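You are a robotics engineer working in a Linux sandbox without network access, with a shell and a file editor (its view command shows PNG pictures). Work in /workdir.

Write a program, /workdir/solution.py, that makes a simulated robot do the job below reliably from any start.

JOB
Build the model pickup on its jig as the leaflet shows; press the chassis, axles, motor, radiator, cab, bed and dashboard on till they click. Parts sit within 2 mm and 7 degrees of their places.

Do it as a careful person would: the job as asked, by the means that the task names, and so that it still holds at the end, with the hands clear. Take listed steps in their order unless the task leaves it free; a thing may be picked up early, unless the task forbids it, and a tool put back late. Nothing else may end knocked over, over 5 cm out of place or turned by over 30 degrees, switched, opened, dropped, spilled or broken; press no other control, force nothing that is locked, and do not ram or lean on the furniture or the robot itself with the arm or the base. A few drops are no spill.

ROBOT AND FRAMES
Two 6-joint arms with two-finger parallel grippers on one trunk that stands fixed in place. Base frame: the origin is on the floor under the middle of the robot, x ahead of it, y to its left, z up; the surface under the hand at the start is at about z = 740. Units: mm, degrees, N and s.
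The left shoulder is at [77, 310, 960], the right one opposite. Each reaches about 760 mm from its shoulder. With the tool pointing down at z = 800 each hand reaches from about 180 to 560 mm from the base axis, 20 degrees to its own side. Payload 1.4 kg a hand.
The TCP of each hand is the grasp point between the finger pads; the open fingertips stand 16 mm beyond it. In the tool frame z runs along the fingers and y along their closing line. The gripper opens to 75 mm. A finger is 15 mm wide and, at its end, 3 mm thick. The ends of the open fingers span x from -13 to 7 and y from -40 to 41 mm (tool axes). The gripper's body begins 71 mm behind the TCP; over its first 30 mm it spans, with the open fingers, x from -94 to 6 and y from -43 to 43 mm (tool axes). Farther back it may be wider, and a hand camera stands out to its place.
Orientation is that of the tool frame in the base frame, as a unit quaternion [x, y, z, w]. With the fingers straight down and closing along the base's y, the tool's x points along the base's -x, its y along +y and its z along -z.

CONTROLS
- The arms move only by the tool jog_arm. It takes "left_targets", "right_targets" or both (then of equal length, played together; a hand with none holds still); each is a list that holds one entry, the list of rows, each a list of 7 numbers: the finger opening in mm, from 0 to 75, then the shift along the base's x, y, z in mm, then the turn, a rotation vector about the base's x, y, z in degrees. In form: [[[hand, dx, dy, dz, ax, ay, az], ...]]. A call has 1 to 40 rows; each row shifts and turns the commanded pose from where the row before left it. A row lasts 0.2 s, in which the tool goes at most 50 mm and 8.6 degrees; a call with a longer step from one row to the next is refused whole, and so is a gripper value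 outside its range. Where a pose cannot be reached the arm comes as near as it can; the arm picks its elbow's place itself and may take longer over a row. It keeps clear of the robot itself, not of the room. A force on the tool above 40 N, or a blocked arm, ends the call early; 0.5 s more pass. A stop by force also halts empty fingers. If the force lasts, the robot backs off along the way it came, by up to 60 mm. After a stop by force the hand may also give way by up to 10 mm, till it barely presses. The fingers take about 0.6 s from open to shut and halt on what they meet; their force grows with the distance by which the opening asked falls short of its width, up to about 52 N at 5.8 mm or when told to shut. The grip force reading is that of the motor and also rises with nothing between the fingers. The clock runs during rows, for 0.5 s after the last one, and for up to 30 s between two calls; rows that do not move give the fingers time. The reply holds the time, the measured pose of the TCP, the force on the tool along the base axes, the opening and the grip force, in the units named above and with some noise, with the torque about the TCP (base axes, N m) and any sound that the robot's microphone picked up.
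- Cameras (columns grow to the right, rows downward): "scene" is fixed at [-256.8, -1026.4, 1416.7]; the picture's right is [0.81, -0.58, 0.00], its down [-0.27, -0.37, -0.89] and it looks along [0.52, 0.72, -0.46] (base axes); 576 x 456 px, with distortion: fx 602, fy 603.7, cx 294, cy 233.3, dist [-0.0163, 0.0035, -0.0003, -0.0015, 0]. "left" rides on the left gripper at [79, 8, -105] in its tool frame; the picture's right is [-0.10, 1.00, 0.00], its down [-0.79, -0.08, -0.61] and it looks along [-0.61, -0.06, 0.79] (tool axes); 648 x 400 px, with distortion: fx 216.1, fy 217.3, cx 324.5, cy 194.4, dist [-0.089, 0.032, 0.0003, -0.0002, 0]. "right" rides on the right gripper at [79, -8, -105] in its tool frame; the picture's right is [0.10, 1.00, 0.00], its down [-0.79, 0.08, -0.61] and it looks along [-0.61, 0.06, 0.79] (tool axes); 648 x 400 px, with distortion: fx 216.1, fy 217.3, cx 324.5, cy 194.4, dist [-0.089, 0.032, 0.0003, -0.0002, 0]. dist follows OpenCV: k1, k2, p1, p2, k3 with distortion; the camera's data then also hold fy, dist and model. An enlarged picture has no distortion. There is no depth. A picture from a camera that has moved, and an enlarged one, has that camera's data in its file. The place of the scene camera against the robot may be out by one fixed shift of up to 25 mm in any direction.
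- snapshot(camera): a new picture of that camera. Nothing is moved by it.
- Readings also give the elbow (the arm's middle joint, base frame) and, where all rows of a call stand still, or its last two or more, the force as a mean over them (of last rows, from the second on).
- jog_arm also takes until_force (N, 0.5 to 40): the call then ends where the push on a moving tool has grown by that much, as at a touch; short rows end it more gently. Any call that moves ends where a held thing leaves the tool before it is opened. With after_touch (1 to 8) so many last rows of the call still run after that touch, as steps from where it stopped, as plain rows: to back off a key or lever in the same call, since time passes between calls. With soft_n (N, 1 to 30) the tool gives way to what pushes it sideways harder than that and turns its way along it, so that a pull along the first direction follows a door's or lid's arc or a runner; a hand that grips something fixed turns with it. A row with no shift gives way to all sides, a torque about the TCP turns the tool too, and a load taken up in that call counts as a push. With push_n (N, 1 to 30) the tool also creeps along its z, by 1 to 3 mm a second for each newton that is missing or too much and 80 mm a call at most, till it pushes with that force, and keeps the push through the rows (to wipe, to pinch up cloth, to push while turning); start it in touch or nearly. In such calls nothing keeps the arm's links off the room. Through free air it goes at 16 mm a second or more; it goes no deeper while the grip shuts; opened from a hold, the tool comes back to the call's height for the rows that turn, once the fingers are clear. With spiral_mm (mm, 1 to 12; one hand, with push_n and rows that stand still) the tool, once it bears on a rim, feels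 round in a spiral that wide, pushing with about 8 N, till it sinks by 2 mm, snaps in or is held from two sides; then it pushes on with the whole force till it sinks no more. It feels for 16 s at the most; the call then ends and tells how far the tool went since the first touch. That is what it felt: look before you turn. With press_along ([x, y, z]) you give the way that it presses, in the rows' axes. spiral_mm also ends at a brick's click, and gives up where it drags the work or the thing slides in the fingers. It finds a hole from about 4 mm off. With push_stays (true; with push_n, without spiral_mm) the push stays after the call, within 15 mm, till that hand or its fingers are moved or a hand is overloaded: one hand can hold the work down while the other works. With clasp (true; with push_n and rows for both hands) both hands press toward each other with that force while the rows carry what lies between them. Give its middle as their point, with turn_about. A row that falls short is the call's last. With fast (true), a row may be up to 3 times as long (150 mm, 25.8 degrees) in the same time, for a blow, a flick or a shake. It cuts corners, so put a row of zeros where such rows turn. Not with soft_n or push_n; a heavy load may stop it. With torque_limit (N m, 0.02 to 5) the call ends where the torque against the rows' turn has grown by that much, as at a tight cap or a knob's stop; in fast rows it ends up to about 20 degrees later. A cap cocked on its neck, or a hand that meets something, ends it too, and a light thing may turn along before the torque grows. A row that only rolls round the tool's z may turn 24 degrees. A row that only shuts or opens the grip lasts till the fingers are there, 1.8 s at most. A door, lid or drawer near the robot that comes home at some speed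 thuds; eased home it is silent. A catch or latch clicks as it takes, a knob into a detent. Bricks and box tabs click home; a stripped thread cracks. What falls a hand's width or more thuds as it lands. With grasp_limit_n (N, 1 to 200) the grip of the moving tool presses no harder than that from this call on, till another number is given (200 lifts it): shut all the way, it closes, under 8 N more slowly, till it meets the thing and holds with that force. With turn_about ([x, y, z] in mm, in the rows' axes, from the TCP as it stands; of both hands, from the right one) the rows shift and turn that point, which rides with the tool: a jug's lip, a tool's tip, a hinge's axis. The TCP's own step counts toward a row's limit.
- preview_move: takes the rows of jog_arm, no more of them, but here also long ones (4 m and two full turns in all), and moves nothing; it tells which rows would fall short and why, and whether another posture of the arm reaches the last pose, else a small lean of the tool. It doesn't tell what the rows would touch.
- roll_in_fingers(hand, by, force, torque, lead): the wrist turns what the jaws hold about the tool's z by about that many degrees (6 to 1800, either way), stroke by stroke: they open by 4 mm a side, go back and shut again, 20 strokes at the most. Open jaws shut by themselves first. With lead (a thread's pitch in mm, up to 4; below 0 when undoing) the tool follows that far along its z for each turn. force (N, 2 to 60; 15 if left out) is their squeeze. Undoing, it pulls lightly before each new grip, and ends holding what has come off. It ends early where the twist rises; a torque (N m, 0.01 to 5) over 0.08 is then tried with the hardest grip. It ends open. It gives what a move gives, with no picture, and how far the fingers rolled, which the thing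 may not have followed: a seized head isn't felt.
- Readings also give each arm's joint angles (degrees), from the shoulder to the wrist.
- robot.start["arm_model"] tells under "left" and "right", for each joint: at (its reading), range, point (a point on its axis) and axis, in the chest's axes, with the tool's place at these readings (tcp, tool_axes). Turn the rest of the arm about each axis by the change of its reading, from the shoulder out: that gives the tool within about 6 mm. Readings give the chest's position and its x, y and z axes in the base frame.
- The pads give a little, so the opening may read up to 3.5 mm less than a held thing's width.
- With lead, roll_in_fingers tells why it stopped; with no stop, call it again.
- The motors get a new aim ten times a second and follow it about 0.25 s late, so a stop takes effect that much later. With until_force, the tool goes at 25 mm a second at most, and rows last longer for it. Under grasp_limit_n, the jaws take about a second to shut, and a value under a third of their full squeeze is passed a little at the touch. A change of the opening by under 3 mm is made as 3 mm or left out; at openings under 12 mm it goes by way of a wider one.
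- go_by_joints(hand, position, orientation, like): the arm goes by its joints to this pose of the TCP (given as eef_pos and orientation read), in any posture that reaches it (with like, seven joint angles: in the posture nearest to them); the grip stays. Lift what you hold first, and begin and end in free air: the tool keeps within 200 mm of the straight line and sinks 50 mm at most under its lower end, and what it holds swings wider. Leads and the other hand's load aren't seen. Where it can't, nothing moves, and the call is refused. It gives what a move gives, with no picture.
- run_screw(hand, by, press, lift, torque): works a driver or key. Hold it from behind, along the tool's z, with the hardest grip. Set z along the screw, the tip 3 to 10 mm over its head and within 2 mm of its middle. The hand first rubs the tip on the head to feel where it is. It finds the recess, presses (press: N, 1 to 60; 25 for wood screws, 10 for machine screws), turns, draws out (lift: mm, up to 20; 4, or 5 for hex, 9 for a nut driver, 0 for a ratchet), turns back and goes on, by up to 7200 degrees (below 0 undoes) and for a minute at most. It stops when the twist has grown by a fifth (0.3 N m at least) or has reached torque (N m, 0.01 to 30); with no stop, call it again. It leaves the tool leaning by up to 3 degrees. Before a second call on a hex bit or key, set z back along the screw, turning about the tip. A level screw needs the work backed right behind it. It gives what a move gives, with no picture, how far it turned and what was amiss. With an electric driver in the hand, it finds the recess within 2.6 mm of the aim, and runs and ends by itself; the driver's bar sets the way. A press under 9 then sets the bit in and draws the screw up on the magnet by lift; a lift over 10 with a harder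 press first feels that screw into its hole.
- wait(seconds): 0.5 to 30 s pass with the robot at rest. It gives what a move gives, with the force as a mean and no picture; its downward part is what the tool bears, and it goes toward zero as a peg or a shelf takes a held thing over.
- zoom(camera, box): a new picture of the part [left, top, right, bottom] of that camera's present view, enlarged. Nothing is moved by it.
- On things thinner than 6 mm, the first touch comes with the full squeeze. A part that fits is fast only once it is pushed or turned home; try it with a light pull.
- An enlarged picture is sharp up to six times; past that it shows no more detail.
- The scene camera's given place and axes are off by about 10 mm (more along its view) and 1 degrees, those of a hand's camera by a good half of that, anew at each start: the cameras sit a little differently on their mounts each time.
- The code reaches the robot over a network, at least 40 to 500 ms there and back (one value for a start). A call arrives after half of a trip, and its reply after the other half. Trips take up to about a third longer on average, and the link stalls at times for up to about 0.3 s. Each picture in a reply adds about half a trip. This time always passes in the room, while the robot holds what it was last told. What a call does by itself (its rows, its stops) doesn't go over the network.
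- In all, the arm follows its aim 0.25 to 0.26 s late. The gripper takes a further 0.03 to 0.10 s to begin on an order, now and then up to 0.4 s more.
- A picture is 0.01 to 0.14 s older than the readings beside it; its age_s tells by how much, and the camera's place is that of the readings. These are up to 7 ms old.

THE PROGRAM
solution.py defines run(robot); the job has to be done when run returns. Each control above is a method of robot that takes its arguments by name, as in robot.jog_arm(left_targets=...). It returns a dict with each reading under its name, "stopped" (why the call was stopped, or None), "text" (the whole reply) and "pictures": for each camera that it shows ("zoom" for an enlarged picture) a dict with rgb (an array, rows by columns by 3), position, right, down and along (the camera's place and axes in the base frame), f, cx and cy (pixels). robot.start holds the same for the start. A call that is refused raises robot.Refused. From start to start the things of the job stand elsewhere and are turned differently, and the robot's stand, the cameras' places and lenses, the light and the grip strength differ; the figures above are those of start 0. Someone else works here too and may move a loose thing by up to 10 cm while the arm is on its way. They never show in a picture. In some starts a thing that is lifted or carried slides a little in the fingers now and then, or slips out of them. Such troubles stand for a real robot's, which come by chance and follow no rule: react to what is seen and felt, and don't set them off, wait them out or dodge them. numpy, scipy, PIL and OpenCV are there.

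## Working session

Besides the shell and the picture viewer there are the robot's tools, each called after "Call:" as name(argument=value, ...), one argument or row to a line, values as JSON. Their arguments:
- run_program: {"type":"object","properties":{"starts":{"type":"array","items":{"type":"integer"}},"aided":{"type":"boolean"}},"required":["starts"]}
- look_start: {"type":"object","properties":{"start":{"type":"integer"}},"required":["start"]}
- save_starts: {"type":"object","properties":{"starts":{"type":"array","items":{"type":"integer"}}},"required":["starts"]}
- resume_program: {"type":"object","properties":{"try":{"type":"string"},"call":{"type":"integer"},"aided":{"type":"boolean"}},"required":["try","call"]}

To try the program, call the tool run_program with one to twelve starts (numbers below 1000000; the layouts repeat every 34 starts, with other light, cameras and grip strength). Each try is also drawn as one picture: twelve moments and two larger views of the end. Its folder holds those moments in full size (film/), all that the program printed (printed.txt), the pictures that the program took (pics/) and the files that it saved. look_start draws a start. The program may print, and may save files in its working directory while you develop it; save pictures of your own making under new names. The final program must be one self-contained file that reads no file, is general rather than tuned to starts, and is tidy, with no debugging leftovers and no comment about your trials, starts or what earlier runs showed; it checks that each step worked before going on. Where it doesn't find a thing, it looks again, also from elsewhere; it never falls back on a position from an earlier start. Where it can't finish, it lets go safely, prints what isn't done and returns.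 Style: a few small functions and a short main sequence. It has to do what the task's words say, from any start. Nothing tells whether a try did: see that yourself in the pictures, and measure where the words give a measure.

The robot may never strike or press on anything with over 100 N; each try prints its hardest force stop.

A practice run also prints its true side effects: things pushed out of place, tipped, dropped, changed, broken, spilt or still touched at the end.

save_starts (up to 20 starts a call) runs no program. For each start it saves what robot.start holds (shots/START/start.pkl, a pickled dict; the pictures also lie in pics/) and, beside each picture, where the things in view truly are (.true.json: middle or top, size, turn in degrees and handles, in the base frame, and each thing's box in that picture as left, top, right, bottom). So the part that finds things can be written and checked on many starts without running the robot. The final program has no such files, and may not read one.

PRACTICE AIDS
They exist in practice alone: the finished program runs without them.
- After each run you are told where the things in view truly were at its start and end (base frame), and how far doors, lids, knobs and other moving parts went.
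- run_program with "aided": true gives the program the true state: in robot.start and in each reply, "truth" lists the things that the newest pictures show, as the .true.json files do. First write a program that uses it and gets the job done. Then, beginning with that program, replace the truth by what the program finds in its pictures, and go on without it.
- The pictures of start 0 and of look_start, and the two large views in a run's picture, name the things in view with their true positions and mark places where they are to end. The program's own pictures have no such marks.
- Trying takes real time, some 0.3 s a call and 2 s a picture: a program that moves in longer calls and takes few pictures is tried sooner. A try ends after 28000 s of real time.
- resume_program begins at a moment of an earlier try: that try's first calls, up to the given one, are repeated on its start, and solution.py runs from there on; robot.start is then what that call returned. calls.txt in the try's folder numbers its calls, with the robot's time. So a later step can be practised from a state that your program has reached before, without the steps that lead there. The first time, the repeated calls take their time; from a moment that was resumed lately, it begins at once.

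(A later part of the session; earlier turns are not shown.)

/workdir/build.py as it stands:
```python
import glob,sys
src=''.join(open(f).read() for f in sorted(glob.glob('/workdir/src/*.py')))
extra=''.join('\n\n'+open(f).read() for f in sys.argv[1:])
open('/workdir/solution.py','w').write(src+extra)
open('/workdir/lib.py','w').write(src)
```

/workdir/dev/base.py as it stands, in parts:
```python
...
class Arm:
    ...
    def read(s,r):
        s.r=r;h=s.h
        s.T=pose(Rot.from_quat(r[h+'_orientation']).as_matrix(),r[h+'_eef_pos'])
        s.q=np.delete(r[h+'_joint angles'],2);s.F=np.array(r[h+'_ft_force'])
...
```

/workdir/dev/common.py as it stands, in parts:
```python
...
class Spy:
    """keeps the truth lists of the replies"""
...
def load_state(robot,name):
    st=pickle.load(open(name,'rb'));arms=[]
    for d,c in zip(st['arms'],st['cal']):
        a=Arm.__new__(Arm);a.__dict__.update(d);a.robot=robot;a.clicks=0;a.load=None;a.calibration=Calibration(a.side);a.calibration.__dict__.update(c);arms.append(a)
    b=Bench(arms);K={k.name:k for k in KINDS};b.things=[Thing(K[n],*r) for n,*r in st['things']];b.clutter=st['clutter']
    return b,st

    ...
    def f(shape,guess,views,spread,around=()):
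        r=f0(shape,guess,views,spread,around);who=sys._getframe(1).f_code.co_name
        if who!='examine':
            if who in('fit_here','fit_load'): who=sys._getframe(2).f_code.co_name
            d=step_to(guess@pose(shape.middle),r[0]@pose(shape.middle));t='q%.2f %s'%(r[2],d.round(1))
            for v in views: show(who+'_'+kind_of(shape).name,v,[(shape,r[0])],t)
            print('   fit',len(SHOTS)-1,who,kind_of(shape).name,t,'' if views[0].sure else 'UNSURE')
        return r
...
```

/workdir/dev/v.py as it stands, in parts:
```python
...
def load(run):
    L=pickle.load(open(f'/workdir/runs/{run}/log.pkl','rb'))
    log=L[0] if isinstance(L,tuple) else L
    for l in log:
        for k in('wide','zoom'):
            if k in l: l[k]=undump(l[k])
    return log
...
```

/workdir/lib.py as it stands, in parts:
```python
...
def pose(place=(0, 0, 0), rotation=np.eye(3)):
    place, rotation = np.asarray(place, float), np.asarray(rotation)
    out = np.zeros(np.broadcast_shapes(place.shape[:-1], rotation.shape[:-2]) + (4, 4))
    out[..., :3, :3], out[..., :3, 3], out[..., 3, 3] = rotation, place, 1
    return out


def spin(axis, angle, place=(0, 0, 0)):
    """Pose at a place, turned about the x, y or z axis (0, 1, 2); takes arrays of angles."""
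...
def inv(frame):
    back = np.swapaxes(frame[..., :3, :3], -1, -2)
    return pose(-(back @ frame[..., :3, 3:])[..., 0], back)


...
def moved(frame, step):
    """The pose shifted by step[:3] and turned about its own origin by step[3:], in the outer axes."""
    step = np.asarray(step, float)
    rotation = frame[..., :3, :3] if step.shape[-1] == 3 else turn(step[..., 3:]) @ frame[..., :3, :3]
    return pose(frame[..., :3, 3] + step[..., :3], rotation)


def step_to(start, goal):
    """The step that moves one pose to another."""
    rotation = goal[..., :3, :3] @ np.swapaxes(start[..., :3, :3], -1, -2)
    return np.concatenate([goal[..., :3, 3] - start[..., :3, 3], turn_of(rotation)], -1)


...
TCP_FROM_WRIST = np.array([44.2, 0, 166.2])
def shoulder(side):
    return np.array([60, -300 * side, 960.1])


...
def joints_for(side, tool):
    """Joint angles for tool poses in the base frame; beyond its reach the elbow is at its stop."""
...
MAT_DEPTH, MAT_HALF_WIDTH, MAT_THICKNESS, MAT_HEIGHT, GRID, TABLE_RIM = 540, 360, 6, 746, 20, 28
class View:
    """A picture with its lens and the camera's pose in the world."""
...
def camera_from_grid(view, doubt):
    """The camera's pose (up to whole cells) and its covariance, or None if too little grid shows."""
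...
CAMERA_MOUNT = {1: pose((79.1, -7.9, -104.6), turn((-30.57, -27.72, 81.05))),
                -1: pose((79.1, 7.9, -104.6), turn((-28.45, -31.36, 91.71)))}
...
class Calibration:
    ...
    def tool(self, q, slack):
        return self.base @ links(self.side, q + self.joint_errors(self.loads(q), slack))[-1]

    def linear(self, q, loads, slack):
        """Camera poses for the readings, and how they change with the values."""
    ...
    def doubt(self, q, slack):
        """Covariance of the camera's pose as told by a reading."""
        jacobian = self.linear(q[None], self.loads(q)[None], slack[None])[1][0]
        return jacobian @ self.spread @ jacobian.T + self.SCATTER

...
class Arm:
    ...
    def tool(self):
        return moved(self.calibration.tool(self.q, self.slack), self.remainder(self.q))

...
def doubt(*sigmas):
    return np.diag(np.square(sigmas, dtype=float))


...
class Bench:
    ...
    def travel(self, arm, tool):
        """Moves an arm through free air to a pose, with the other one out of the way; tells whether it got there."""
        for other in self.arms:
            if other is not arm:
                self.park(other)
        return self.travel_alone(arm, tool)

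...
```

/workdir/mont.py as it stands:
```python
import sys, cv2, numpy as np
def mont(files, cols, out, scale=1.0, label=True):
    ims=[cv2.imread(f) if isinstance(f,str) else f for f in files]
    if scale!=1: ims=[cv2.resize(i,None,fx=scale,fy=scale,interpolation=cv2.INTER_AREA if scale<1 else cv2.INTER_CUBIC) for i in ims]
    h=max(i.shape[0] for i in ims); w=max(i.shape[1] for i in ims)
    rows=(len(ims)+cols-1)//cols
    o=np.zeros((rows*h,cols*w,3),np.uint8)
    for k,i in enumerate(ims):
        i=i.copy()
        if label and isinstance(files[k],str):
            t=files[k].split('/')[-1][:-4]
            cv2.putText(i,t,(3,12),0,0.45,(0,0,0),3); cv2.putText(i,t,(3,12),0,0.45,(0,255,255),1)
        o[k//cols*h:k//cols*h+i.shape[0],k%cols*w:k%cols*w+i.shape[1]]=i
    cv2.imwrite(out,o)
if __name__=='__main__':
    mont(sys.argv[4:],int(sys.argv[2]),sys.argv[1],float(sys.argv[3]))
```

Call:
resume_program(
  try="023_start11",
  call=339,
)

```text
start 11: the program crashed; ended at 940 s after 301 calls; force stops 0; side effects: none; picture: runs/024_start11/film.png
truly, at the start (base frame, mm): chrome truck bumper middle [282.0, 311.0, 754.0], turned 118.0 degrees; whitewall wheel middle [384.0, 311.0, 773.0], turned -90.0 degrees; whitewall wheel middle [430.0, 311.0, 773.0], turned -90.0 degrees; chrome truck bumper middle [302.0, 177.0, 754.0], turned -106.0 degrees; whitewall wheel middle [476.0, 311.0, 773.0], turned -90.0 degrees; whitewall wheel middle [522.0, 311.0, 773.0], turned -90.0 degrees; tan bucket seat middle [249.0, -246.0, 763.0], turned -165.0 degrees; tan bucket seat middle [521.0, 39.0, 763.0], turned -59.0 degrees; chrome windshield middle [398.0, -224.0, 761.0], turned -111.0 degrees; chrome roll bar middle [254.0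, -293.0, 769.0], turned 125.0 degrees; white fuel tank middle [319.0, -311.0, 760.0], turned 2.0 degrees; black chassis middle [323.0, 10.0, 754.0], turned -90.0 degrees; gray axle middle [372.0, -28.0, 751.0], turned -176.0 degrees; gray axle middle [472.0, 175.0, 751.0], turned 14.0 degrees; yellow truck motor middle [383.0, 205.0, 765.0], turned -90.0 degrees; chrome radiator shell middle [264.0, 28.0, 753.0], turned -141.0 degrees
truly, at the end (base frame, mm): chrome truck bumper middle [282.0, 311.0, 754.0], turned 118.0 degrees; whitewall wheel middle [412.0, -78.0, 793.0], turned -90.0 degrees; whitewall wheel middle [410.0, 108.0, 793.0], turned -90.0 degrees; chrome truck bumper middle [302.0, 177.0, 754.0], turned -106.0 degrees; whitewall wheel middle [495.0, 108.0, 793.0], turned -90.0 degrees; whitewall wheel middle [497.0, -78.0, 793.0], turned -90.0 degrees; tan bucket seat middle [467.0, -19.0, 816.0], turned -91.0 degrees; tan bucket seat middle [440.0, -19.0, 816.0], turned -90.0 degrees; chrome windshield middle [454.0, 21.0, 843.0], turned -90.0 degrees; chrome roll bar middle [254.0, -293.0, 769.0], turned 125.0 degrees; white fuel tank middle [319.0, -311.0, 760.0], turned 2.0 degrees; black chassis middle [453.0, 10.0, 786.0], turned -90.0 degrees; gray axle middle [454.0, -78.0, 793.0], turned 90.0 degrees; gray axle middle [453.0, 108.0, 793.0], turned 90.0 degrees; yellow truck motor middle [453.0, 57.0, 807.0], turned -90.0 degrees; chrome radiator shell middle [445.0, -324.0, 766.0], turned -96.0 degrees
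.4   0.18] [-1.8 -2.4 -0.4]
   fit 40 mount dashboard q0.64 [-0.4 -0.4  2.2 -0.8  0.7 -0.1] 
STEP 13 windshield call 597
   inspect 42 windshield True q0.54 [ 0.5  0.2 -0.3 -0.7 -0.  -0.1]
   right 53.2 (67, 67) 69/10 90/10 True
   fit 43 pick windshield q0.57 [-0.7  0.1  0.   0.2  0.1 -0.1] 
      creep [ 0.51  0.04 -0.2 ]
   fit 44 pick windshield q0.66 [-1.  -0.  -0.4  0.2 -0.2  0.3] 
   gap 53.2 held [-0.5  0.9  0.3  0.1 -0.5 -0.3]
   fit 45 mount windshield q0.66 [ 0.2 -1.4 -0.9  2.1  0.1 -0.2] 
      creep [0.63 0.3  3.64]
      creep [1.19 0.05 0.7 ]
      creep [ 0.32 -0.29  2.88]
      creep [1.04 0.63 1.89]
      creep [ 0.94  0.72 -1.64]
      creep [0.55 1.03 3.32]
   in 0 [-0.53 -0.75  3.53 -0.06  0.11 -0.08] [5.3 3.2 3. ]
   in 2 [-0.07 -0.65  3.68 -0.1   0.02  0.1 ] [3.3 2.8 2. ]
   in 3.5 [ 0.08  0.04  3.72 -0.08  0.01  0.1 ] [2.7 2.8 2.6]
   in 5 [-0.38 -0.41  3.56 -0.02 -0.05  0.15] [2.9 3.  2.7]
   pressed False [-0.49 -0.09  3.75 -0.01 -0.06  0.27] [11.2 10.4  2. ]
   fit 46 mount windshield q0.61 [0.7 0.4 0.6 0.3 0.1 0.1] 
STEP 14 bed call 636
Traceback (most recent call last):
  File "solution.py", line 1902, in run
    if not inspect(b,part): break
           ~~~~~~~^^^^^^^^
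  File "solution.py", line 1878, in i
    old=part.pose;r=i0(bench,part)
                    ~~^^^^^^^^^^^^
  File "solution.py", line 1672, in inspect
    found = [examine(kind, guess, wide + close, bench.around(part), 2) for guess in guesses]
             ~~~~~~~^^^^^^^^^^^^^^^^^^^^^^^^^^^^^^^^^^^^^^^^^^^^^^^^^^
  File "solution.py", line 1389, in examine
    views = best_views(views, points[points[:, 2] < 120], count)
  File "solution.py", line 1342, in best_views
    worth = np.array([view.focal[0] * view.inside(view.pixels(points)).mean() ** 3 for view in views]) / norm(ways, axis=1)
                                                                                                         ~~~~^^^^^^^^^^^^^^
numpy.exceptions.AxisError: axis 1 is out of bounds for array of dimension 1
```

```bash
cd /workdir; grep -v "^  File\|^    [a-z~]" runs/024_start11/printed.txt | awk '/creep/{c++;next}{if(c)printf("[%d] ",c);c=0;print}' | cut -c1-130 | head -100
```

```text
STEP 7 motor call 339
   inspect 1 motor True q0.68 [ -1.5   0.5  -0.1  -1.1  -1.5 179.6]
   left 41.6 (56, 56) 0/10 0/10 True
   fit 2 pick motor q0.73 [ 0.1 -0.1  0.4 -0.3 -0.1  0.3] 
[3]    fit 3 pick motor q0.71 [-0.2  0.4  0.   0.1 -0.1 -0.1] 
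   gap 40.9 held [ 0.1  0.4 -0.7 -0.1 -0.3  0.1]
   fit 4 mount motor q0.71 [-0.3  0.   0.3 -0.1 -0.3 -0. ] 
[4]    in 0 [ 0.02  0.09  1.52 -0.02 -0.05 -0.01] [ 3.8 -0.1  2. ]
   pressed True [-0.1   0.08  0.3   0.09  0.25 -0.14] [-0.5 -0.1  1.1]
   fit 5 mount motor q0.74 [-0.4  0.2  0.7 -0.   0.  -0.4] 
STEP 8 radiator call 376
solution.py:1253: RuntimeWarning: overflow encountered in multiply
  return cv2.distanceTransform(1 - covered, cv2.DIST_L2, 3) * CELL > margin
   inspect 7 radiator True q0.68 [  -0.7   -0.4   -0.8 -140.2 -111.9   -4.3]
   right 35.6 (50, 50) 38/0 -30/-1 False
   fit 8 pick radiator q0.64 [0.2 0.9 0.3 0.1 0.  0.5] 
[2]    fit 9 pick radiator q0.64 [-0.4  0.  -0.  -0.4  0.6  0. ] 
   gap 35.6 held [-0.2  0.2  0.9 -0.1  0.6 -0. ]
   fit 10 set_down radiator q0.64 [-0.2  0.   0.1  0.4  1.   0.1] 
[1]    inspect 12 radiator True q0.54 [-1.  -0.   0.   0.2 -0.8 -0.7]
   right 35.6 (50, 50) -31/40 -90/-40 False
   fit 13 pick radiator q0.67 [ 1.2 -0.9  0.3 -0.4  0.2  0.4] 
[3]    fit 14 pick radiator q0.65 [-0.1  0.2  0.  -0.3  0.2  0.2] 
   gap 35.3 held [ 0.6  0.2  0.1  0.1 -0.  -0.3]
   fit 15 set_down radiator q0.51 [ 0.  -0.   0.4  0.5 -0.   0.1] 
[1]    inspect 16 radiator False q0.50 [161.1 -39.    1.   93.6  -0.1  -0.1]
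STEP 9 cab call 441
   inspect 18 cab True q0.84 [ 0.5 -0.2  0.6 -0.2 -0.3 -0. ]
   right 2.7 (17, 17) 46/10 0/10 True
   fit 19 pick cab q0.73 [-0.1  0.2 -0.2  0.2 -0.   0.1] 
[1]    fit 20 pick cab q0.70 [ 0.4  0.7 -0.1 -0.  -0.   0.1] 
   gap 2.0 held [-0.5  0.2  0.7  0.   0.2 -0.1]
   fit 21 mount cab q0.73 [ 0.1  0.  -0.2 -0.1  0.1  0. ] 
[2]    in 0 [-0.28  0.08  1.43  0.14 -0.12 -0.04] [1.2 0.6 2.4]
   pressed False [ 0.15  0.33  1.77 -0.27 -0.06  0.15] [-4.5 -2.7 -1.3]
   fit 22 mount cab q0.74 [ 0.   0.4  1.7 -0.1  0.1  0.2] 
STEP 10 seat call 482
   inspect 24 seat True q0.70 [-0.2  0.1 -0.5 -0.7  0.3 -0.3]
   right 6.8 (21, 21) 29/24 -2/25 True
   fit 25 pick seat q0.55 [ 0.2  0.2  0.  -0.   0.   0.1] 
[3]    fit 26 pick seat q0.00 [0. 0. 0. 0. 0. 0.] 
   gap 5.0 held [-0.8  0.  -1.  -0.   0.  -0. ]
   fit 27 mount seat q0.73 [-1.1  0.4  0.1  0.3  1.   0.1] 
[2]    in 0 [-0.2  -0.27  1.62 -0.04 -0.05 -0.05] [0.7 0.7 3. ]
   pressed False [ 0.48 -0.52  2.93 -0.13 -0.1   0.22] [-2.8 -1.5 -0.4]
   fit 28 mount seat q0.72 [ 0.3  0.6  1.2 -0.3  0.2 -0.3] 
STEP 11 seat call 518
   inspect 30 seat True q0.48 [-0.6  0.6 -0.2 -0.   0.5 -0.9]
   left 6.8 (21, 21) -78/24 -2/25 True
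   fit 31 pick seat q0.70 [ 0.9 -0.2 -0.  -0.2  0.6  0.4] 
[3]    fit 32 pick seat q0.74 [ 0.8 -0.1  0.5  0.1 -0.7  0.1] 
   gap 5.0 held [-0.2  0.4 -0.7 -0.7 -0.2  0.2]
   fit 33 mount seat q0.76 [-0.4 -0.   0.4 -0.1 -2.1 -0.2] 
[6]    in 0 [-0.42  0.62  1.52  0.01 -0.03 -0.04] [ 0.2 -1.6  2.3]
   pressed False [-0.3   0.11  2.   -0.17  0.09 -0.27] [-2.6  2.2 -0.1]
   fit 34 mount seat q0.70 [ 0.9  0.8  0.7 -0.4 -0.1  0.4] 
STEP 12 dashboard call 557
   inspect 36 dashboard True q0.65 [-0.   0.8  0.1  0.7  2.4 -0.8]
   right 17.6 (32, 26) 68/10 0/10 True
   fit 37 pick dashboard q0.59 [-0.6 -0.   0.  -0.3  0.   0.7] 
[2]    fit 38 pick dashboard q0.53 [ 0.1  0.5  0.5 -0.1  0.1 -0.2] 
   gap 17.1 held [-0.2  0.1 -0.4 -0.   0.3  0.2]
   fit 39 mount dashboard q0.57 [-0.1 -0.1 -0.1 -0.   0.3  0.1] 
[5]    in 0 [-0.51  0.    3.13  0.24 -0.04 -0.03] [4.1 3.8 4.2]
   in 2 [0.02 0.08 3.98 0.26 0.06 0.07] [10.5  9.1  3.9]
   in 3.5 [-0.33  0.13  3.23  0.35  0.08  0.16] [3.5 2.2 3.3]
   in 5 [-0.66  0.76  3.3   0.48  0.31  0.08] [2.5 2.8 3. ]
   pressed True [-0.57  0.24  2.45  0.56  0.4   0.18] [-1.8 -2.4 -0.4]
   fit 40 mount dashboard q0.64 [-0.4 -0.4  2.2 -0.8  0.7 -0.1] 
STEP 13 windshield call 597
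   inspect 42 windshield True q0.54 [ 0.5  0.2 -0.3 -0.7 -0.  -0.1]
   right 53.2 (67, 67) 69/10 90/10 True
   fit 43 pick windshield q0.57 [-0.7  0.1  0.   0.2  0.1 -0.1] 
[1]    fit 44 pick windshield q0.66 [-1.  -0.  -0.4  0.2 -0.2  0.3] 
   gap 53.2 held [-0.5  0.9  0.3  0.1 -0.5 -0.3]
   fit 45 mount windshield q0.66 [ 0.2 -1.4 -0.9  2.1  0.1 -0.2] 
[6]    in 0 [-0.53 -0.75  3.53 -0.06  0.11 -0.08] [5.3 3.2 3. ]
   in 2 [-0.07 -0.65  3.68 -0.1   0.02  0.1 ] [3.3 2.8 2. ]
   in 3.5 [ 0.08  0.04  3.72 -0.08  0.01  0.1 ] [2.7 2.8 2.6]
   in 5 [-0.38 -0.41  3.56 -0.02 -0.05  0.15] [2.9 3.  2.7]
   pressed False [-0.49 -0.09  3.75 -0.01 -0.06  0.27] [11.2 10.4  2. ]
   fit 46 mount windshield q0.61 [0.7 0.4 0.6 0.3 0.1 0.1] 
STEP 14 bed call 636
Traceback (most recent call last):
numpy.exceptions.AxisError: axis 1 is out of bounds for array of dimension 1
```

```bash
cd /workdir/runs/024_start11; python ../../mont.py ../../m.png 3 0.8 010*.jpg 011*.jpg 012*.jpg 015*.jpg 016*.jpg 021*.jpg 022*.jpg 026*.jpg 027*.jpg 028*.jpg 040*.jpg 046*.jpg
```

```text
(no output)
```

View /workdir/m.png

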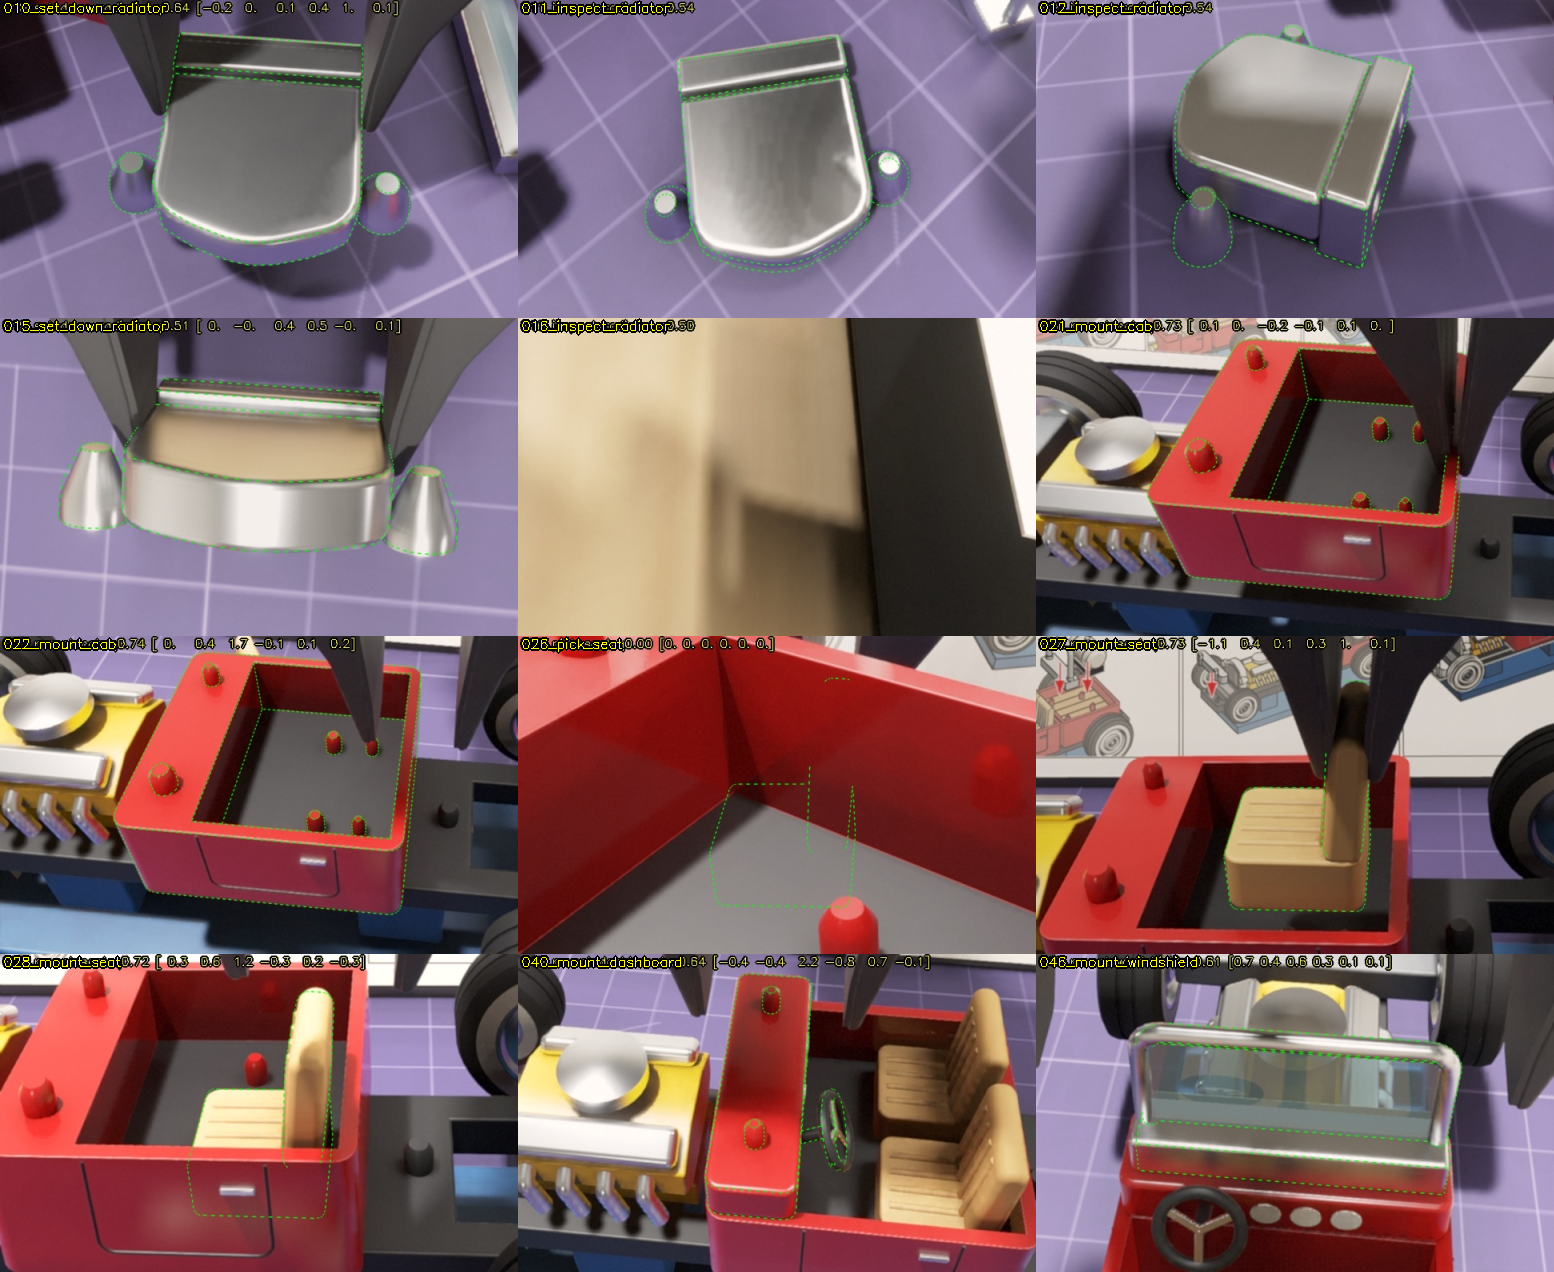

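```bash
cd /workdir/runs/024_start11; sed -n '428,442p;634,650p' calls.txt | tr '\n' ';'; ls pics | grep png | tr '\n' ' ' | cut -c1-1500
```

```text
428 622.2 s jog_arm;429 622.3 s snapshot;430 622.5 s zoom;431 628.8 s jog_arm;432 628.9 s snapshot;433 629.1 s zoom;434 631.3 s jog_arm;435 631.4 s snapshot;436 631.6 s zoom;437 635.4 s jog_arm;438 635.6 s snapshot;439 635.8 s zoom;440 642.4 s jog_arm;441 642.6 s snapshot;442 647.9 s jog_arm;634 934.0 s jog_arm;635 934.2 s snapshot;636 934.4 s zoom;637 937.8 s jog_arm;638 938.0 s snapshot;639 939.3 s jog_arm;640 939.5 s snapshot;380_zoom.png 382_left.png 383_zoom.png 385_left.png 386_zoom.png 389_left.png 390_zoom.png 396_left.png 397_zoom.png 400_left.png 401_zoom.png 403_left.png 415_left.png 418_left.png 419_zoom.png 421_left.png 422_zoom.png 424_left.png 425_zoom.png 429_right.png 430_zoom.png 435_right.png 436_zoom.png 439_right.png 440_zoom.png 446_right.png 447_zoom.png 450_right.png 451_zoom.png 453_right.png 454_zoom.png 460_right.png 461_zoom.png 464_right.png 465_zoom.png 472_right.png 473_zoom.png 475_right.png 476_zoom.png 478_right.png 479_zoom.png 481_right.png 482_zoom.png 484_right.png 485_zoom.png 487_right.png 489_right.png 491_right.png 495_left.png 496_zoom.png 498_left.png 499_zoom.png 502_right.png 503_zoom.png 507_right.png 508_zoom.png 511_right.png 512_zoom.png 514_right.png 526_right.png 529_right.png 530_zoom.png 533_left.png 534_zoom.png 536_left.png 537_zoom.png 541_right.png 542_zoom.png 548_right.png 549_zoom.png 552_right.png 553_zoom.png 555_right.png 563_right.png 566_right.png 567_zoom.png 569_right.png 570_zoom.png 573_right.png 574_zoom.png 577_left.png 578_zoom.png 584_left.png 585_zoom.png 588_left.png 589_zoom.png 591_left.png 604_left.png 607_left.png 608_zoom.png 611_right.png 612_zoom.png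 614_right.png 615_zoom.png 617_right.png 618_zoom.png 623_right.png 624_zoom.png 627_right.png 628_zoom.png 630_right.png 645_right.png 648_right.png 649_zoom.png 651_right.png 652_zoom.png 654_right.png 655_zoom.png 657_right.png 658_zoom.png 662_right.png 663_zoom.png 66
```

```bash
cd /workdir/runs/024_start11; ls pics | grep png | tail -22 | tr '\n' ' '; python ../../mont.py ../../m.png 3 0.75 pics/475_right.png pics/476_zoom.png pics/478_right.png pics/479_zoom.png pics/481_right.png pics/482_zoom.png pics/487_right.png $(ls pics/*.png | tail -2)
```

```text
627_right.png 628_zoom.png 630_right.png 645_right.png 648_right.png 649_zoom.png 651_right.png 652_zoom.png 654_right.png 655_zoom.png 657_right.png 658_zoom.png 662_right.png 663_zoom.png 667_right.png 668_zoom.png 670_right.png 685_right.png 688_right.png 689_zoom.png 691_right.png 693_right.png 
```

View /workdir/m.png

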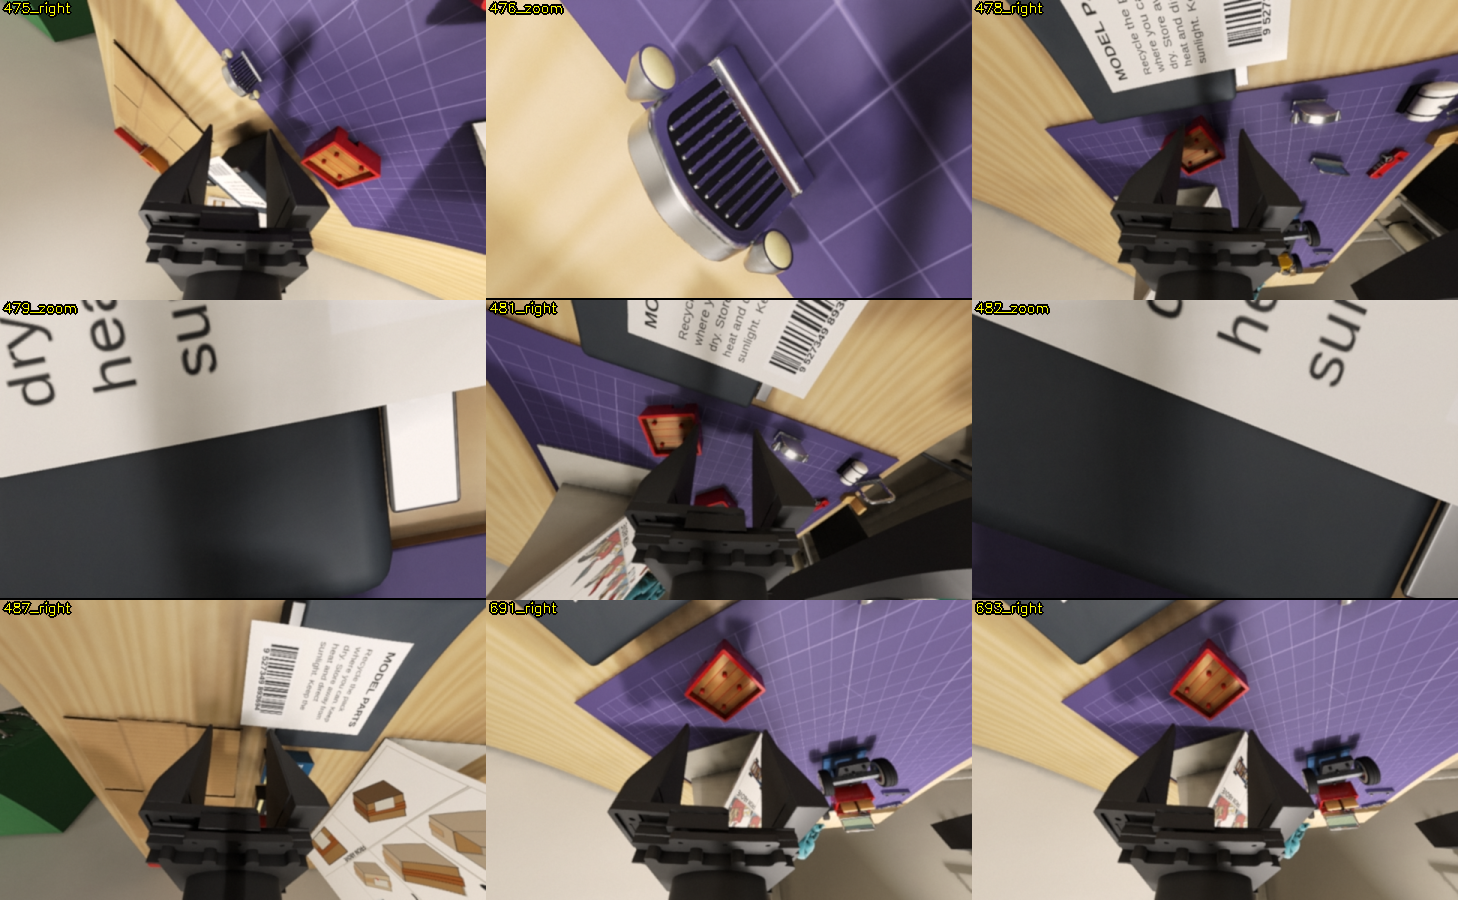

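```bash
cd /workdir; export OMP_NUM_THREADS=1 OPENBLAS_NUM_THREADS=1; du -sh runs; df -h . | tail -1; cat runs/024_start11/pics/691_right.json | head -c 700; cat > /tmp/t.py <<'E'
import sys,json,pickle;sys.path.insert(0,'/workdir')
from lib import *
exec(open('/workdir/dev/common.py').read())
b,st=load_state(None,'/workdir/runs/024_start11/state14.pkl');a=b.arms[0]
for n in('691','693','478','481','487'):
    j=json.load(open('/workdir/runs/024_start11/pics/%s_right.json'%n));j['rgb']=cv2.imread('/workdir/runs/024_start11/pics/%s_right.png'%n)[...,::-1].copy()
    C=pose(j['position'],np.array([j['right'],j['down'],j['along']]).T);U,_,V=np.linalg.svd(C[:3,:3]);C[:3,:3]=U@V
    q=joints_for(1,C@inv(CAMERA_MOUNT[1]));told=a.calibration.tool(q,0)@a.calibration.mount
    v=View(j,told);d=np.sqrt(np.diag(a.calibration.doubt(q,np.zeros(6))));f=camera_from_grid(v,(2*d[2],2*d[3:].max()))
    print(n,q,d,None if f is None else step_to(told,f[0]))
print(a.calibration.values)
E
python /tmp/t.py
```

```text
2.1G	runs
/dev/vda        252G  3.9G   78G   5% /
{"position": [550.4, -375.7, 909.3], "right": [-0.9192, 0.3778, -0.1114], "down": [0.1386, 0.575, 0.8064], "along": [0.3686, 0.7258, -0.5808], "f": 216.1, "cx": 324.5, "cy": 194.4, "fy": 217.3, "dist": [-0.089, 0.032, 0.0003, -0.0002, 0], "model": "radial", "age_s": 0.03}691 [  2.19  62.85  42.06  62.39  77.65 -59.38] [0.42 0.42 0.27 0.06 0.06 0.07] [-6.05  1.04 -0.94 -0.01  0.04 -0.02]
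693 [  2.45  61.65  43.68  62.03  77.67 -59.31] [0.42 0.42 0.27 0.06 0.06 0.07] [-5.09 -0.92 -0.72 -0.    0.05 -0.2 ]
478 [  0.73  57.25  57.08  60.83  90.16 -76.51] [0.42 0.42 0.27 0.06 0.06 0.07] [-2.51  1.6  -0.3   0.06  0.09  0.02]
481 [   0.88   46.36   77.38   51.72   89.95 -106.64] [0.42 0.42 0.27 0.07 0.06 0.07] [-1.62  0.41  0.09  0.08  0.1  -0.11]
487 [-28.08  51.06  64.36  58.71  89.26  58.95] [0.44 0.43 0.28 0.07 0.06 0.07] None
[ 43.23 -11.65  -6.19   0.08  -0.6    0.05   0.05  -0.58   0.12   5.39   0.23   2.64   0.     0.08   0.     0.57   0.71  -0.    -0.13  -0.02  -0.    -0.    -0.05  -0.01   2.19   2.37  -4.13  -0.43
  -0.45   0.16]
```

```bash
cd /workdir; export OMP_NUM_THREADS=1 OPENBLAS_NUM_THREADS=1; cat > /tmp/t.py <<'E'
import sys,json,pickle;sys.path.insert(0,'/workdir')
from lib import *
exec(open('/workdir/dev/common.py').read())
b,st=load_state(None,'/workdir/runs/024_start11/state14.pkl')
for a in b.arms[:1]:
  c=a.calibration;q,loads,slack,seen,w=map(np.array,zip(*c.sights));told,J=c.linear(q,loads,slack);e=step_to(told,seen)
  print(len(q),e.std(0))
  for k in np.argsort(q[:,2])[:26]: print(k,q[k].round(0),seen[k,:3,3].round(0),e[k],np.sqrt(np.diag(np.linalg.inv(w[k])))[:3])
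E
python /tmp/t.py; python - <<'E'
import json,glob
import numpy as np
from scipy.spatial.transform import Rotation as R
import pickle
for s in (0,11):
    st=pickle.load(open('/workdir/shots/%d/start.pkl'%s,'rb'));p=st['pictures']['right']
    T=R.from_quat(st['right_orientation']).as_matrix();print(s,T.T@(np.array(p['position'])-st['right_eef_pos']))
E
```

```text
64 [0.61 0.67 0.38 0.06 0.07 0.06]
63 [ 41.  56.  43.  70.  82. -51.] [220. -99. 228.] [-1.   -0.91 -0.52 -0.02 -0.09  0.02] [0.47 0.45 0.28]
60 [ 42.  57.  44.  68.  82. -50.] [221. -94. 216.] [-0.73 -1.09 -0.81 -0.03 -0.02 -0.01] [0.46 0.44 0.27]
61 [ 42.  57.  44.  67.  82. -50.] [222. -93. 211.] [-0.78 -1.47 -0.27  0.01 -0.05  0.04] [0.45 0.44 0.27]
55 [40. 57. 44. 66. 95. 36.] [115.   2. 214.] [-0.89 -1.21 -0.5   0.    0.07 -0.04] [0.44 0.42 0.26]
10 [ 41.  52.  46.  76. 104.  83.] [123.  76. 237.] [-0.84 -0.09 -0.47 -0.06  0.02  0.01] [0.46 0.44 0.27]
52 [39. 58. 46. 64. 96. 36.] [118.   0. 202.] [-0.9  -1.21 -0.36  0.08  0.04  0.01] [0.43 0.42 0.26]
53 [39. 58. 46. 62. 96. 36.] [120.   2. 198.] [-0.78 -1.24 -0.01  0.07  0.03 -0.01] [0.43 0.42 0.26]
62 [ 42.  57.  46.  64.  82. -50.] [222. -92. 200.] [-0.98 -1.02 -0.56 -0.   -0.09  0.02] [0.44 0.43 0.27]
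8 [ 39.  50.  47.  80.  74. -99.] [285. -89. 250.] [-0.36 -0.48 -0.77  0.   -0.07  0.09] [0.47 0.45 0.29]
54 [39. 59. 47. 61. 95. 36.] [121.   4. 186.] [-0.37 -1.51 -0.05  0.06 -0.04 -0.02] [0.42 0.41 0.26]
31 [  1.  57.  57.  61.  90. -76.] [ 301. -426.  176.] [-2.31  0.94 -0.45 -0.02 -0.07 -0.01] [0.44 0.42 0.28]
30 [  4.  57.  59.  75. 119.  55.] [ 208. -221.  153.] [-1.3   0.63 -0.37 -0.06 -0.08  0.06] [0.41 0.44 0.27]
41 [36. 59. 60. 31. 87.  4.] [187. -54. 106.] [ 0.24 -0.77  0.47  0.07 -0.08  0.03] [0.44 0.41 0.27]
20 [28. 50. 65. 60. 89. 26.] [131. -94. 199.] [-0.12  0.08 -0.14 -0.    0.    0.03] [0.43 0.42 0.26]
17 [28. 51. 65. 59. 90. 25.] [132. -95. 195.] [-0.36 -0.29 -0.08  0.02 -0.03 -0.08] [0.43 0.42 0.26]
56 [ 21.  56.  65.  73. 113.  37.] [ 139. -148.  165.] [-0.16 -0.31  0.32 -0.   -0.09 -0.05] [0.42 0.42 0.26]
40 [35. 53. 65. 32. 87.  3.] [175. -64. 138.] [ 0.36 -0.56 -0.04  0.06 -0.03 -0.04] [0.43 0.41 0.26]
18 [28. 51. 66. 57. 89. 25.] [133. -95. 186.] [-0.16 -0.26  0.22 -0.03 -0.02 -0.05] [0.42 0.41 0.26]
19 [28. 52. 68. 54. 89. 26.] [132. -94. 170.] [-0.66 -0.56  0.   -0.05  0.06  0.06] [0.42 0.41 0.26]
36 [35. 46. 70. 51. 95. 32.] [112. -51. 193.] [-0.02  0.09  0.35  0.04  0.05  0.03] [0.43 0.42 0.26]
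9 [20. 44. 70. 49. 62. 20.] [ 155. -130.  225.] [-0.16 -0.41  0.27  0.02 -0.05  0.11] [0.44 0.45 0.28]
39 [35. 44. 71. 52. 95. 32.] [106. -51. 198.] [ 0.27 -0.09 -0.19  0.02  0.05 -0.09] [0.43 0.42 0.26]
37 [35. 46. 71. 49. 95. 32.] [112. -51. 183.] [0.09 0.17 0.27 0.04 0.08 0.02] [0.43 0.42 0.26]
13 [36. 48. 71. 56. 89. 34.] [ 86. -46. 192.] [ 0.05 -0.08  0.4   0.03  0.01  0.05] [0.43 0.42 0.26]
11 [33. 42. 71. 69. 76. 60.] [ 86.  -9. 269.] [ 0.93  0.   -0.25  0.01 -0.02  0.1 ] [0.45 0.45 0.27]
38 [35. 47. 72. 47. 96. 32.] [112. -50. 170.] [ 0.42 -0.21  0.38 -0.02 -0.01 -0.  ] [0.42 0.41 0.26]
0 [  78.80887616   -8.18224769 -104.37615562]
11 [  78.78221419   -7.60762435 -104.59835935]
```

```bash
cd /workdir; cat > dev/x13.py <<'E'
def run(robot):
    robot=Spy(robot);b,st=load_state(robot,'/workdir/runs/013_start11/state.pkl');R,L=b.arms;a=R
    T0=a.calibration.tool(np.array([2.19,62.85,42.06,62.39,77.65,-59.38]),0);print(T0[:3,3])
    for dx,dy in ((-200,0),(-120,0),(-60,0),(-30,0),(-15,0),(0,0),(8,0),(-30,60),(-80,150),(-170,250)):
        b.travel(a,moved(T0,(dx,dy,10)));r=robot.snapshot(camera='right');p=r['pictures']['right']
        told=a.calibration.tool(a.q,a.slack)@a.calibration.mount;f=camera_from_grid(View(p,told),(1,.3))
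        given=pose(p['position'],np.array([p['right'],p['down'],p['along']]).T)
        print(a.q.round(0),np.array(a.reply['right_joint angles'])[[0,1,3,4,5,6]]-a.q,None if f is None else step_to(told,f[0]),(inv(a.reading)@given)[:3,3],a.reply['chest position'],a.force)
E
python build.py dev/common.py dev/x13.py
```

```text
(no output)
```

Call:
resume_program(
  try="013_start11",
  call=77,
)

```text
start 11: the program ran to its end; ended at 148 s after 20 calls; force stops 0; side effects: none; picture: runs/025_start11/film.png
truly, at the start (base frame, mm): chrome truck bumper middle [282.0, 311.0, 754.0], turned 118.0 degrees; whitewall wheel middle [384.0, 311.0, 773.0], turned -90.0 degrees; whitewall wheel middle [430.0, 311.0, 773.0], turned -90.0 degrees; chrome truck bumper middle [302.0, 177.0, 754.0], turned -106.0 degrees; whitewall wheel middle [476.0, 311.0, 773.0], turned -90.0 degrees; whitewall wheel middle [522.0, 311.0, 773.0], turned -90.0 degrees; tan bucket seat middle [249.0, -246.0, 763.0], turned -165.0 degrees; tan bucket seat middle [521.0, 39.0, 763.0], turned -59.0 degrees; chrome windshield middle [398.0, -224.0, 761.0], turned -111.0 degrees; chrome roll bar middle [254.0, -293.0, 769.0], turned 125.0 degrees; white fuel tank middle [319.0, -311.0, 760.0], turned 2.0 degrees; black chassis middle [323.0, 10.0, 754.0], turned -90.0 degrees; gray axle middle [372.0, -28.0, 751.0], turned -176.0 degrees; gray axle middle [472.0, 175.0, 751.0], turned 14.0 degrees; yellow truck motor middle [383.0, 205.0, 765.0], turned -90.0 degrees; chrome radiator shell middle [264.0, 28.0, 753.0], turned -141.0 degrees
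truly, at the end (base frame, mm): chrome truck bumper middle [282.0, 311.0, 754.0], turned 118.0 degrees; whitewall wheel middle [384.0, 311.0, 773.0], turned -90.0 degrees; whitewall wheel middle [430.0, 311.0, 773.0], turned -90.0 degrees; chrome truck bumper middle [302.0, 177.0, 754.0], turned -106.0 degrees; whitewall wheel middle [476.0, 311.0, 773.0], turned -90.0 degrees; whitewall wheel middle [522.0, 311.0, 773.0], turned -90.0 degrees; tan bucket seat middle [249.0, -246.0, 763.0], turned -165.0 degrees; tan bucket seat middle [521.0, 39.0, 763.0], turned -59.0 degrees; chrome windshield middle [398.0, -224.0, 761.0], turned -111.0 degrees; chrome roll bar middle [254.0, -293.0, 769.0], turned 125.0 degrees; white fuel tank middle [319.0, -311.0, 760.0], turned 2.0 degrees; black chassis middle [323.0, 10.0, 754.0], turned -90.0 degrees; gray axle middle [372.0, -28.0, 751.0], turned -176.0 degrees; gray axle middle [472.0, 175.0, 751.0], turned 14.0 degrees; yellow truck motor middle [383.0, 205.0, 765.0], turned -90.0 degrees; chrome radiator shell middle [264.0, 28.0, 753.0], turned -141.0 degrees
[ 356.46 -292.4    78.77]
[  4.  15. 119.  33.  78. -58.] [-0.04 -0.06 -0.01  0.02  0.02 -0.06] [ 0.44 -0.49  0.38  0.04 -0.02  0.01] [  78.76   -8.16 -104.75] [-0.1, -0.1, 960.0] [-0.07 -0.32  1.21]
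[  3.  31.  97.  40.  78. -59.] [ 0.01  0.01 -0.01  0.07  0.06  0.01] [ 0.1   0.05  0.49  0.    0.01 -0.04] [  78.68   -8.09 -104.58] [-0.1, -0.1, 960.0] [-4.63  0.62  0.4 ]
[  3.  44.  75.  49.  78. -59.] [-0.02 -0.02  0.08 -0.01 -0.06 -0.01] [-0.23 -0.26  0.42  0.02 -0.06 -0.05] [  79.28   -8.23 -104.43] [-0.1, -0.1, 960.0] [-5.5   0.74 -0.02]
[  2.  52.  61.  55.  78. -59.] [-0.   -0.04 -0.06  0.11  0.01 -0.11] [-1.   -0.2   0.57 -0.01  0.01  0.04] [  78.47   -8.15 -104.8 ] [-0.1, -0.1, 960.0] [-8.64  0.25 -0.93]
[  2.  56.  52.  59.  78. -59.] [-0.02  0.02  0.    0.07  0.02 -0.04] [-2.07 -0.22  0.15 -0.02  0.    0.04] [  79.05   -8.34 -104.86] [-0.1, -0.1, 960.0] [-10.27   0.18  -1.23]
[  2.  62.  42.  64.  78. -59.] [ 0.02 -0.03  0.14 -0.09  0.08 -0.06] [-3.63 -0.37  0.61  0.02 -0.52  0.05] [  77.49   -9.83 -106.33] [-0.1, -0.1, 960.0] [-9.17 -0.08 -1.3 ]
[  2.  66.  32.  68.  78. -59.] [ 0.02  0.02 -0.13  0.12  0.05  0.03] None [  79.46   -7.41 -104.09] [-0.1, -0.1, 960.0] [-13.46   0.02  -1.17]
[  9.  53.  57.  55.  79. -52.] [-0.02 -0.01 -0.08  0.08 -0.01  0.07] None [  77.48  -10.25 -106.19] [-0.1, -0.1, 960.0] [-1.77 -0.34  0.64]
[ 21.  46.  72.  46.  80. -40.] [ 0.03 -0.03  0.06 -0.01  0.09 -0.02] [-0.5  -0.54 -0.42 -0.05  0.13  0.01] [  79.6    -7.79 -104.24] [-0.1, -0.1, 960.0] [8.12 3.25 0.13]
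[ 38.  39.  84.  40.  84. -24.] [-0.03 -0.03  0.12 -0.06 -0.05  0.02] [ 0.24  0.14 -0.14 -0.06  0.03  0.2 ] [  78.65   -8.11 -104.18] [-0.1, -0.1, 960.0] [ 3.45  2.98 -1.05]
```

```bash
cd /workdir; export OMP_NUM_THREADS=1 OPENBLAS_NUM_THREADS=1; cat > dev/cal2.py <<'E'
import sys,json,pickle;sys.path.insert(0,'/workdir')
from lib import *
import lib
from scipy.optimize import least_squares
exec(open('/workdir/dev/common.py').read())
b,st=load_state(None,'/workdir/runs/024_start11/state14.pkl')
for a in b.arms:
  c=a.calibration;S=list(c.sights);side=a.side
  if side==1:
   for n in('691','693'):
    j=json.load(open('/workdir/runs/024_start11/pics/%s_right.json'%n));j['rgb']=cv2.imread('/workdir/runs/024_start11/pics/%s_right.png'%n)[...,::-1].copy()
    C=pose(j['position'],np.array([j['right'],j['down'],j['along']]).T);U,_,V=np.linalg.svd(C[:3,:3]);C[:3,:3]=U@V
    q=joints_for(1,C@inv(CAMERA_MOUNT[1]));told=c.tool(q,0)@c.mount;f=camera_from_grid(View(j,told),(1,.3));S.append((q,c.loads(q),np.zeros(6),f[0],np.linalg.inv(f[1]+c.SCATTER)))
  q,loads,slack,seen,w=map(np.array,zip(*S));W=np.swapaxes(np.linalg.cholesky(w),1,2)
  def model(v,x):
    qq=np.moveaxis(q+v[6:12]+v[12:18]*loads+v[18:24]*slack+x[6:12]*(q-q.mean(0))/100,-1,0)
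    steps=[spin(2,side*qq[0],shoulder(side)),spin(1,qq[1],(20+x[0],0,0)),spin(1,qq[2],(0,x[5],264+x[1])),spin(1,qq[3],(-60+x[2],0,245+x[3])),spin(0,side*(qq[4]-90),(0,0,74+x[4])),spin(2,side*qq[5]),pose(TCP_FROM_WRIST)]
    T=list(itertools.accumulate(steps,np.matmul))[-1]
    return moved(pose(shoulder(side)-(260,0,MAT_HEIGHT)),v[:6])@pose(-shoulder(side))@T@moved(CAMERA_MOUNT[side],v[24:])
  for tag,dv,dx in(('as is',1,[1e-4]*12),('loose',10,[1e-4]*12),('links',1,[5]*6+[1e-4]*6),('scale',1,[1e-4]*6+[2]*6)):
    D=c.DOUBT.copy();D[:12]*=dv
    def res(p): return np.r_[(W@step_to(model(p[:30],p[30:]),seen)[...,None]).ravel(),(p[:30]-c.USUAL)/D,p[30:]/dx]
    r=least_squares(res,np.r_[c.values,np.zeros(12)],x_scale=np.r_[np.minimum(D,3),dx]);e=step_to(model(r.x[:30],r.x[30:]),seen)
    print(side,tag,'cost %.0f'%(2*r.cost),e.std(0),e[-2:,0]);print('   ',r.x[:12],r.x[12:18],r.x[24:27],r.x[30:])
E
python dev/cal2.py
```

```text
1 as is cost 937 [1.05 0.7  0.41 0.07 0.07 0.07] [-5.41 -4.49]
    [ 42.72 -11.45  -6.53   0.12  -0.6    0.02   0.02  -0.61  -0.05   5.49   0.26   2.59] [-0.    0.08  0.01  0.58  0.7   0.  ] [ 2.18  2.56 -4.03] [-0. -0.  0. -0. -0. -0. -0.  0. -0. -0.  0. -0.]
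1 loose cost 926 [1.05 0.7  0.41 0.07 0.07 0.07] [-5.41 -4.49]
    [ 42.73 -11.45  -6.57   0.12  -0.6   -0.     0.05  -0.62  -0.04   5.5    0.26   2.81] [-0.    0.08  0.01  0.58  0.7   0.  ] [ 2.16  2.08 -4.03] [-0. -0.  0. -0. -0. -0. -0.  0. -0. -0.  0. -0.]
1 links cost 596 [0.8  0.5  0.31 0.06 0.07 0.07] [-3.94 -3.06]
    [ 43.94 -10.34  -7.3    0.1   -0.56   0.04   0.04  -0.6    0.83   5.     0.27   2.63] [-0.    0.09 -0.1   0.64  0.65 -0.  ] [ 2.09  2.59 -4.63] [ 1.35 -2.25 -1.78 -2.77 -1.1  -0.74  0.    0.   -0.    0.    0.   -0.  ]
1 scale cost 734 [0.95 0.58 0.32 0.06 0.07 0.07] [-4.93 -4.01]
    [ 43.07 -11.26  -6.82   0.11  -0.58   0.02   0.02  -0.26   0.49   5.38   0.27   2.59] [ 0.    0.03 -0.04  0.4   0.68  0.  ] [ 2.14  2.58 -4.46] [-0.   -0.    0.   -0.   -0.   -0.   -0.08 -0.12 -0.88 -0.76  0.   -0.03]
-1 as is cost 498 [0.56 0.48 0.25 0.06 0.06 0.07] [-0.21  0.  ]
    [18.   -9.76 -1.3  -0.12 -0.9  -0.22  0.22  0.37 -0.24 -0.64  1.45  2.06] [-0.    0.05 -0.01  0.49  0.54  0.  ] [ -0.27  -1.44 -11.13] [ 0.  0. -0.  0.  0.  0.  0.  0.  0. -0.  0.  0.]
-1 loose cost 495 [0.56 0.48 0.25 0.06 0.06 0.07] [-0.21  0.  ]
    [17.99 -9.76 -1.3  -0.12 -0.9  -0.23  0.21  0.37 -0.24 -0.64  1.45  2.23] [ 0.    0.05 -0.01  0.49  0.54  0.  ] [ -0.29  -1.07 -11.13] [ 0.  0. -0.  0.  0.  0.  0.  0.  0. -0.  0.  0.]
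-1 links cost 484 [0.55 0.47 0.23 0.06 0.05 0.07] [-0.16  0.06]
    [17.7  -9.55 -1.99 -0.13 -0.91 -0.22  0.22  0.22 -0.13 -0.59  1.45  2.06] [-0.    0.05 -0.01  0.5   0.53 -0.  ] [ -0.22  -1.43 -11.2 ] [ 0.68  0.24  0.14 -0.03  0.02 -0.05  0.    0.   -0.    0.    0.    0.  ]
-1 scale cost 475 [0.55 0.47 0.23 0.06 0.06 0.07] [-0.16  0.03]
    [18.33 -9.87 -1.46 -0.13 -0.91 -0.22  0.22  0.44 -0.24 -0.66  1.46  2.06] [ 0.    0.03  0.01  0.5   0.67 -0.  ] [ -0.24  -1.42 -11.15] [ 0.    0.   -0.    0.    0.    0.    0.15  0.26  0.07  0.05  0.16  0.01]
```

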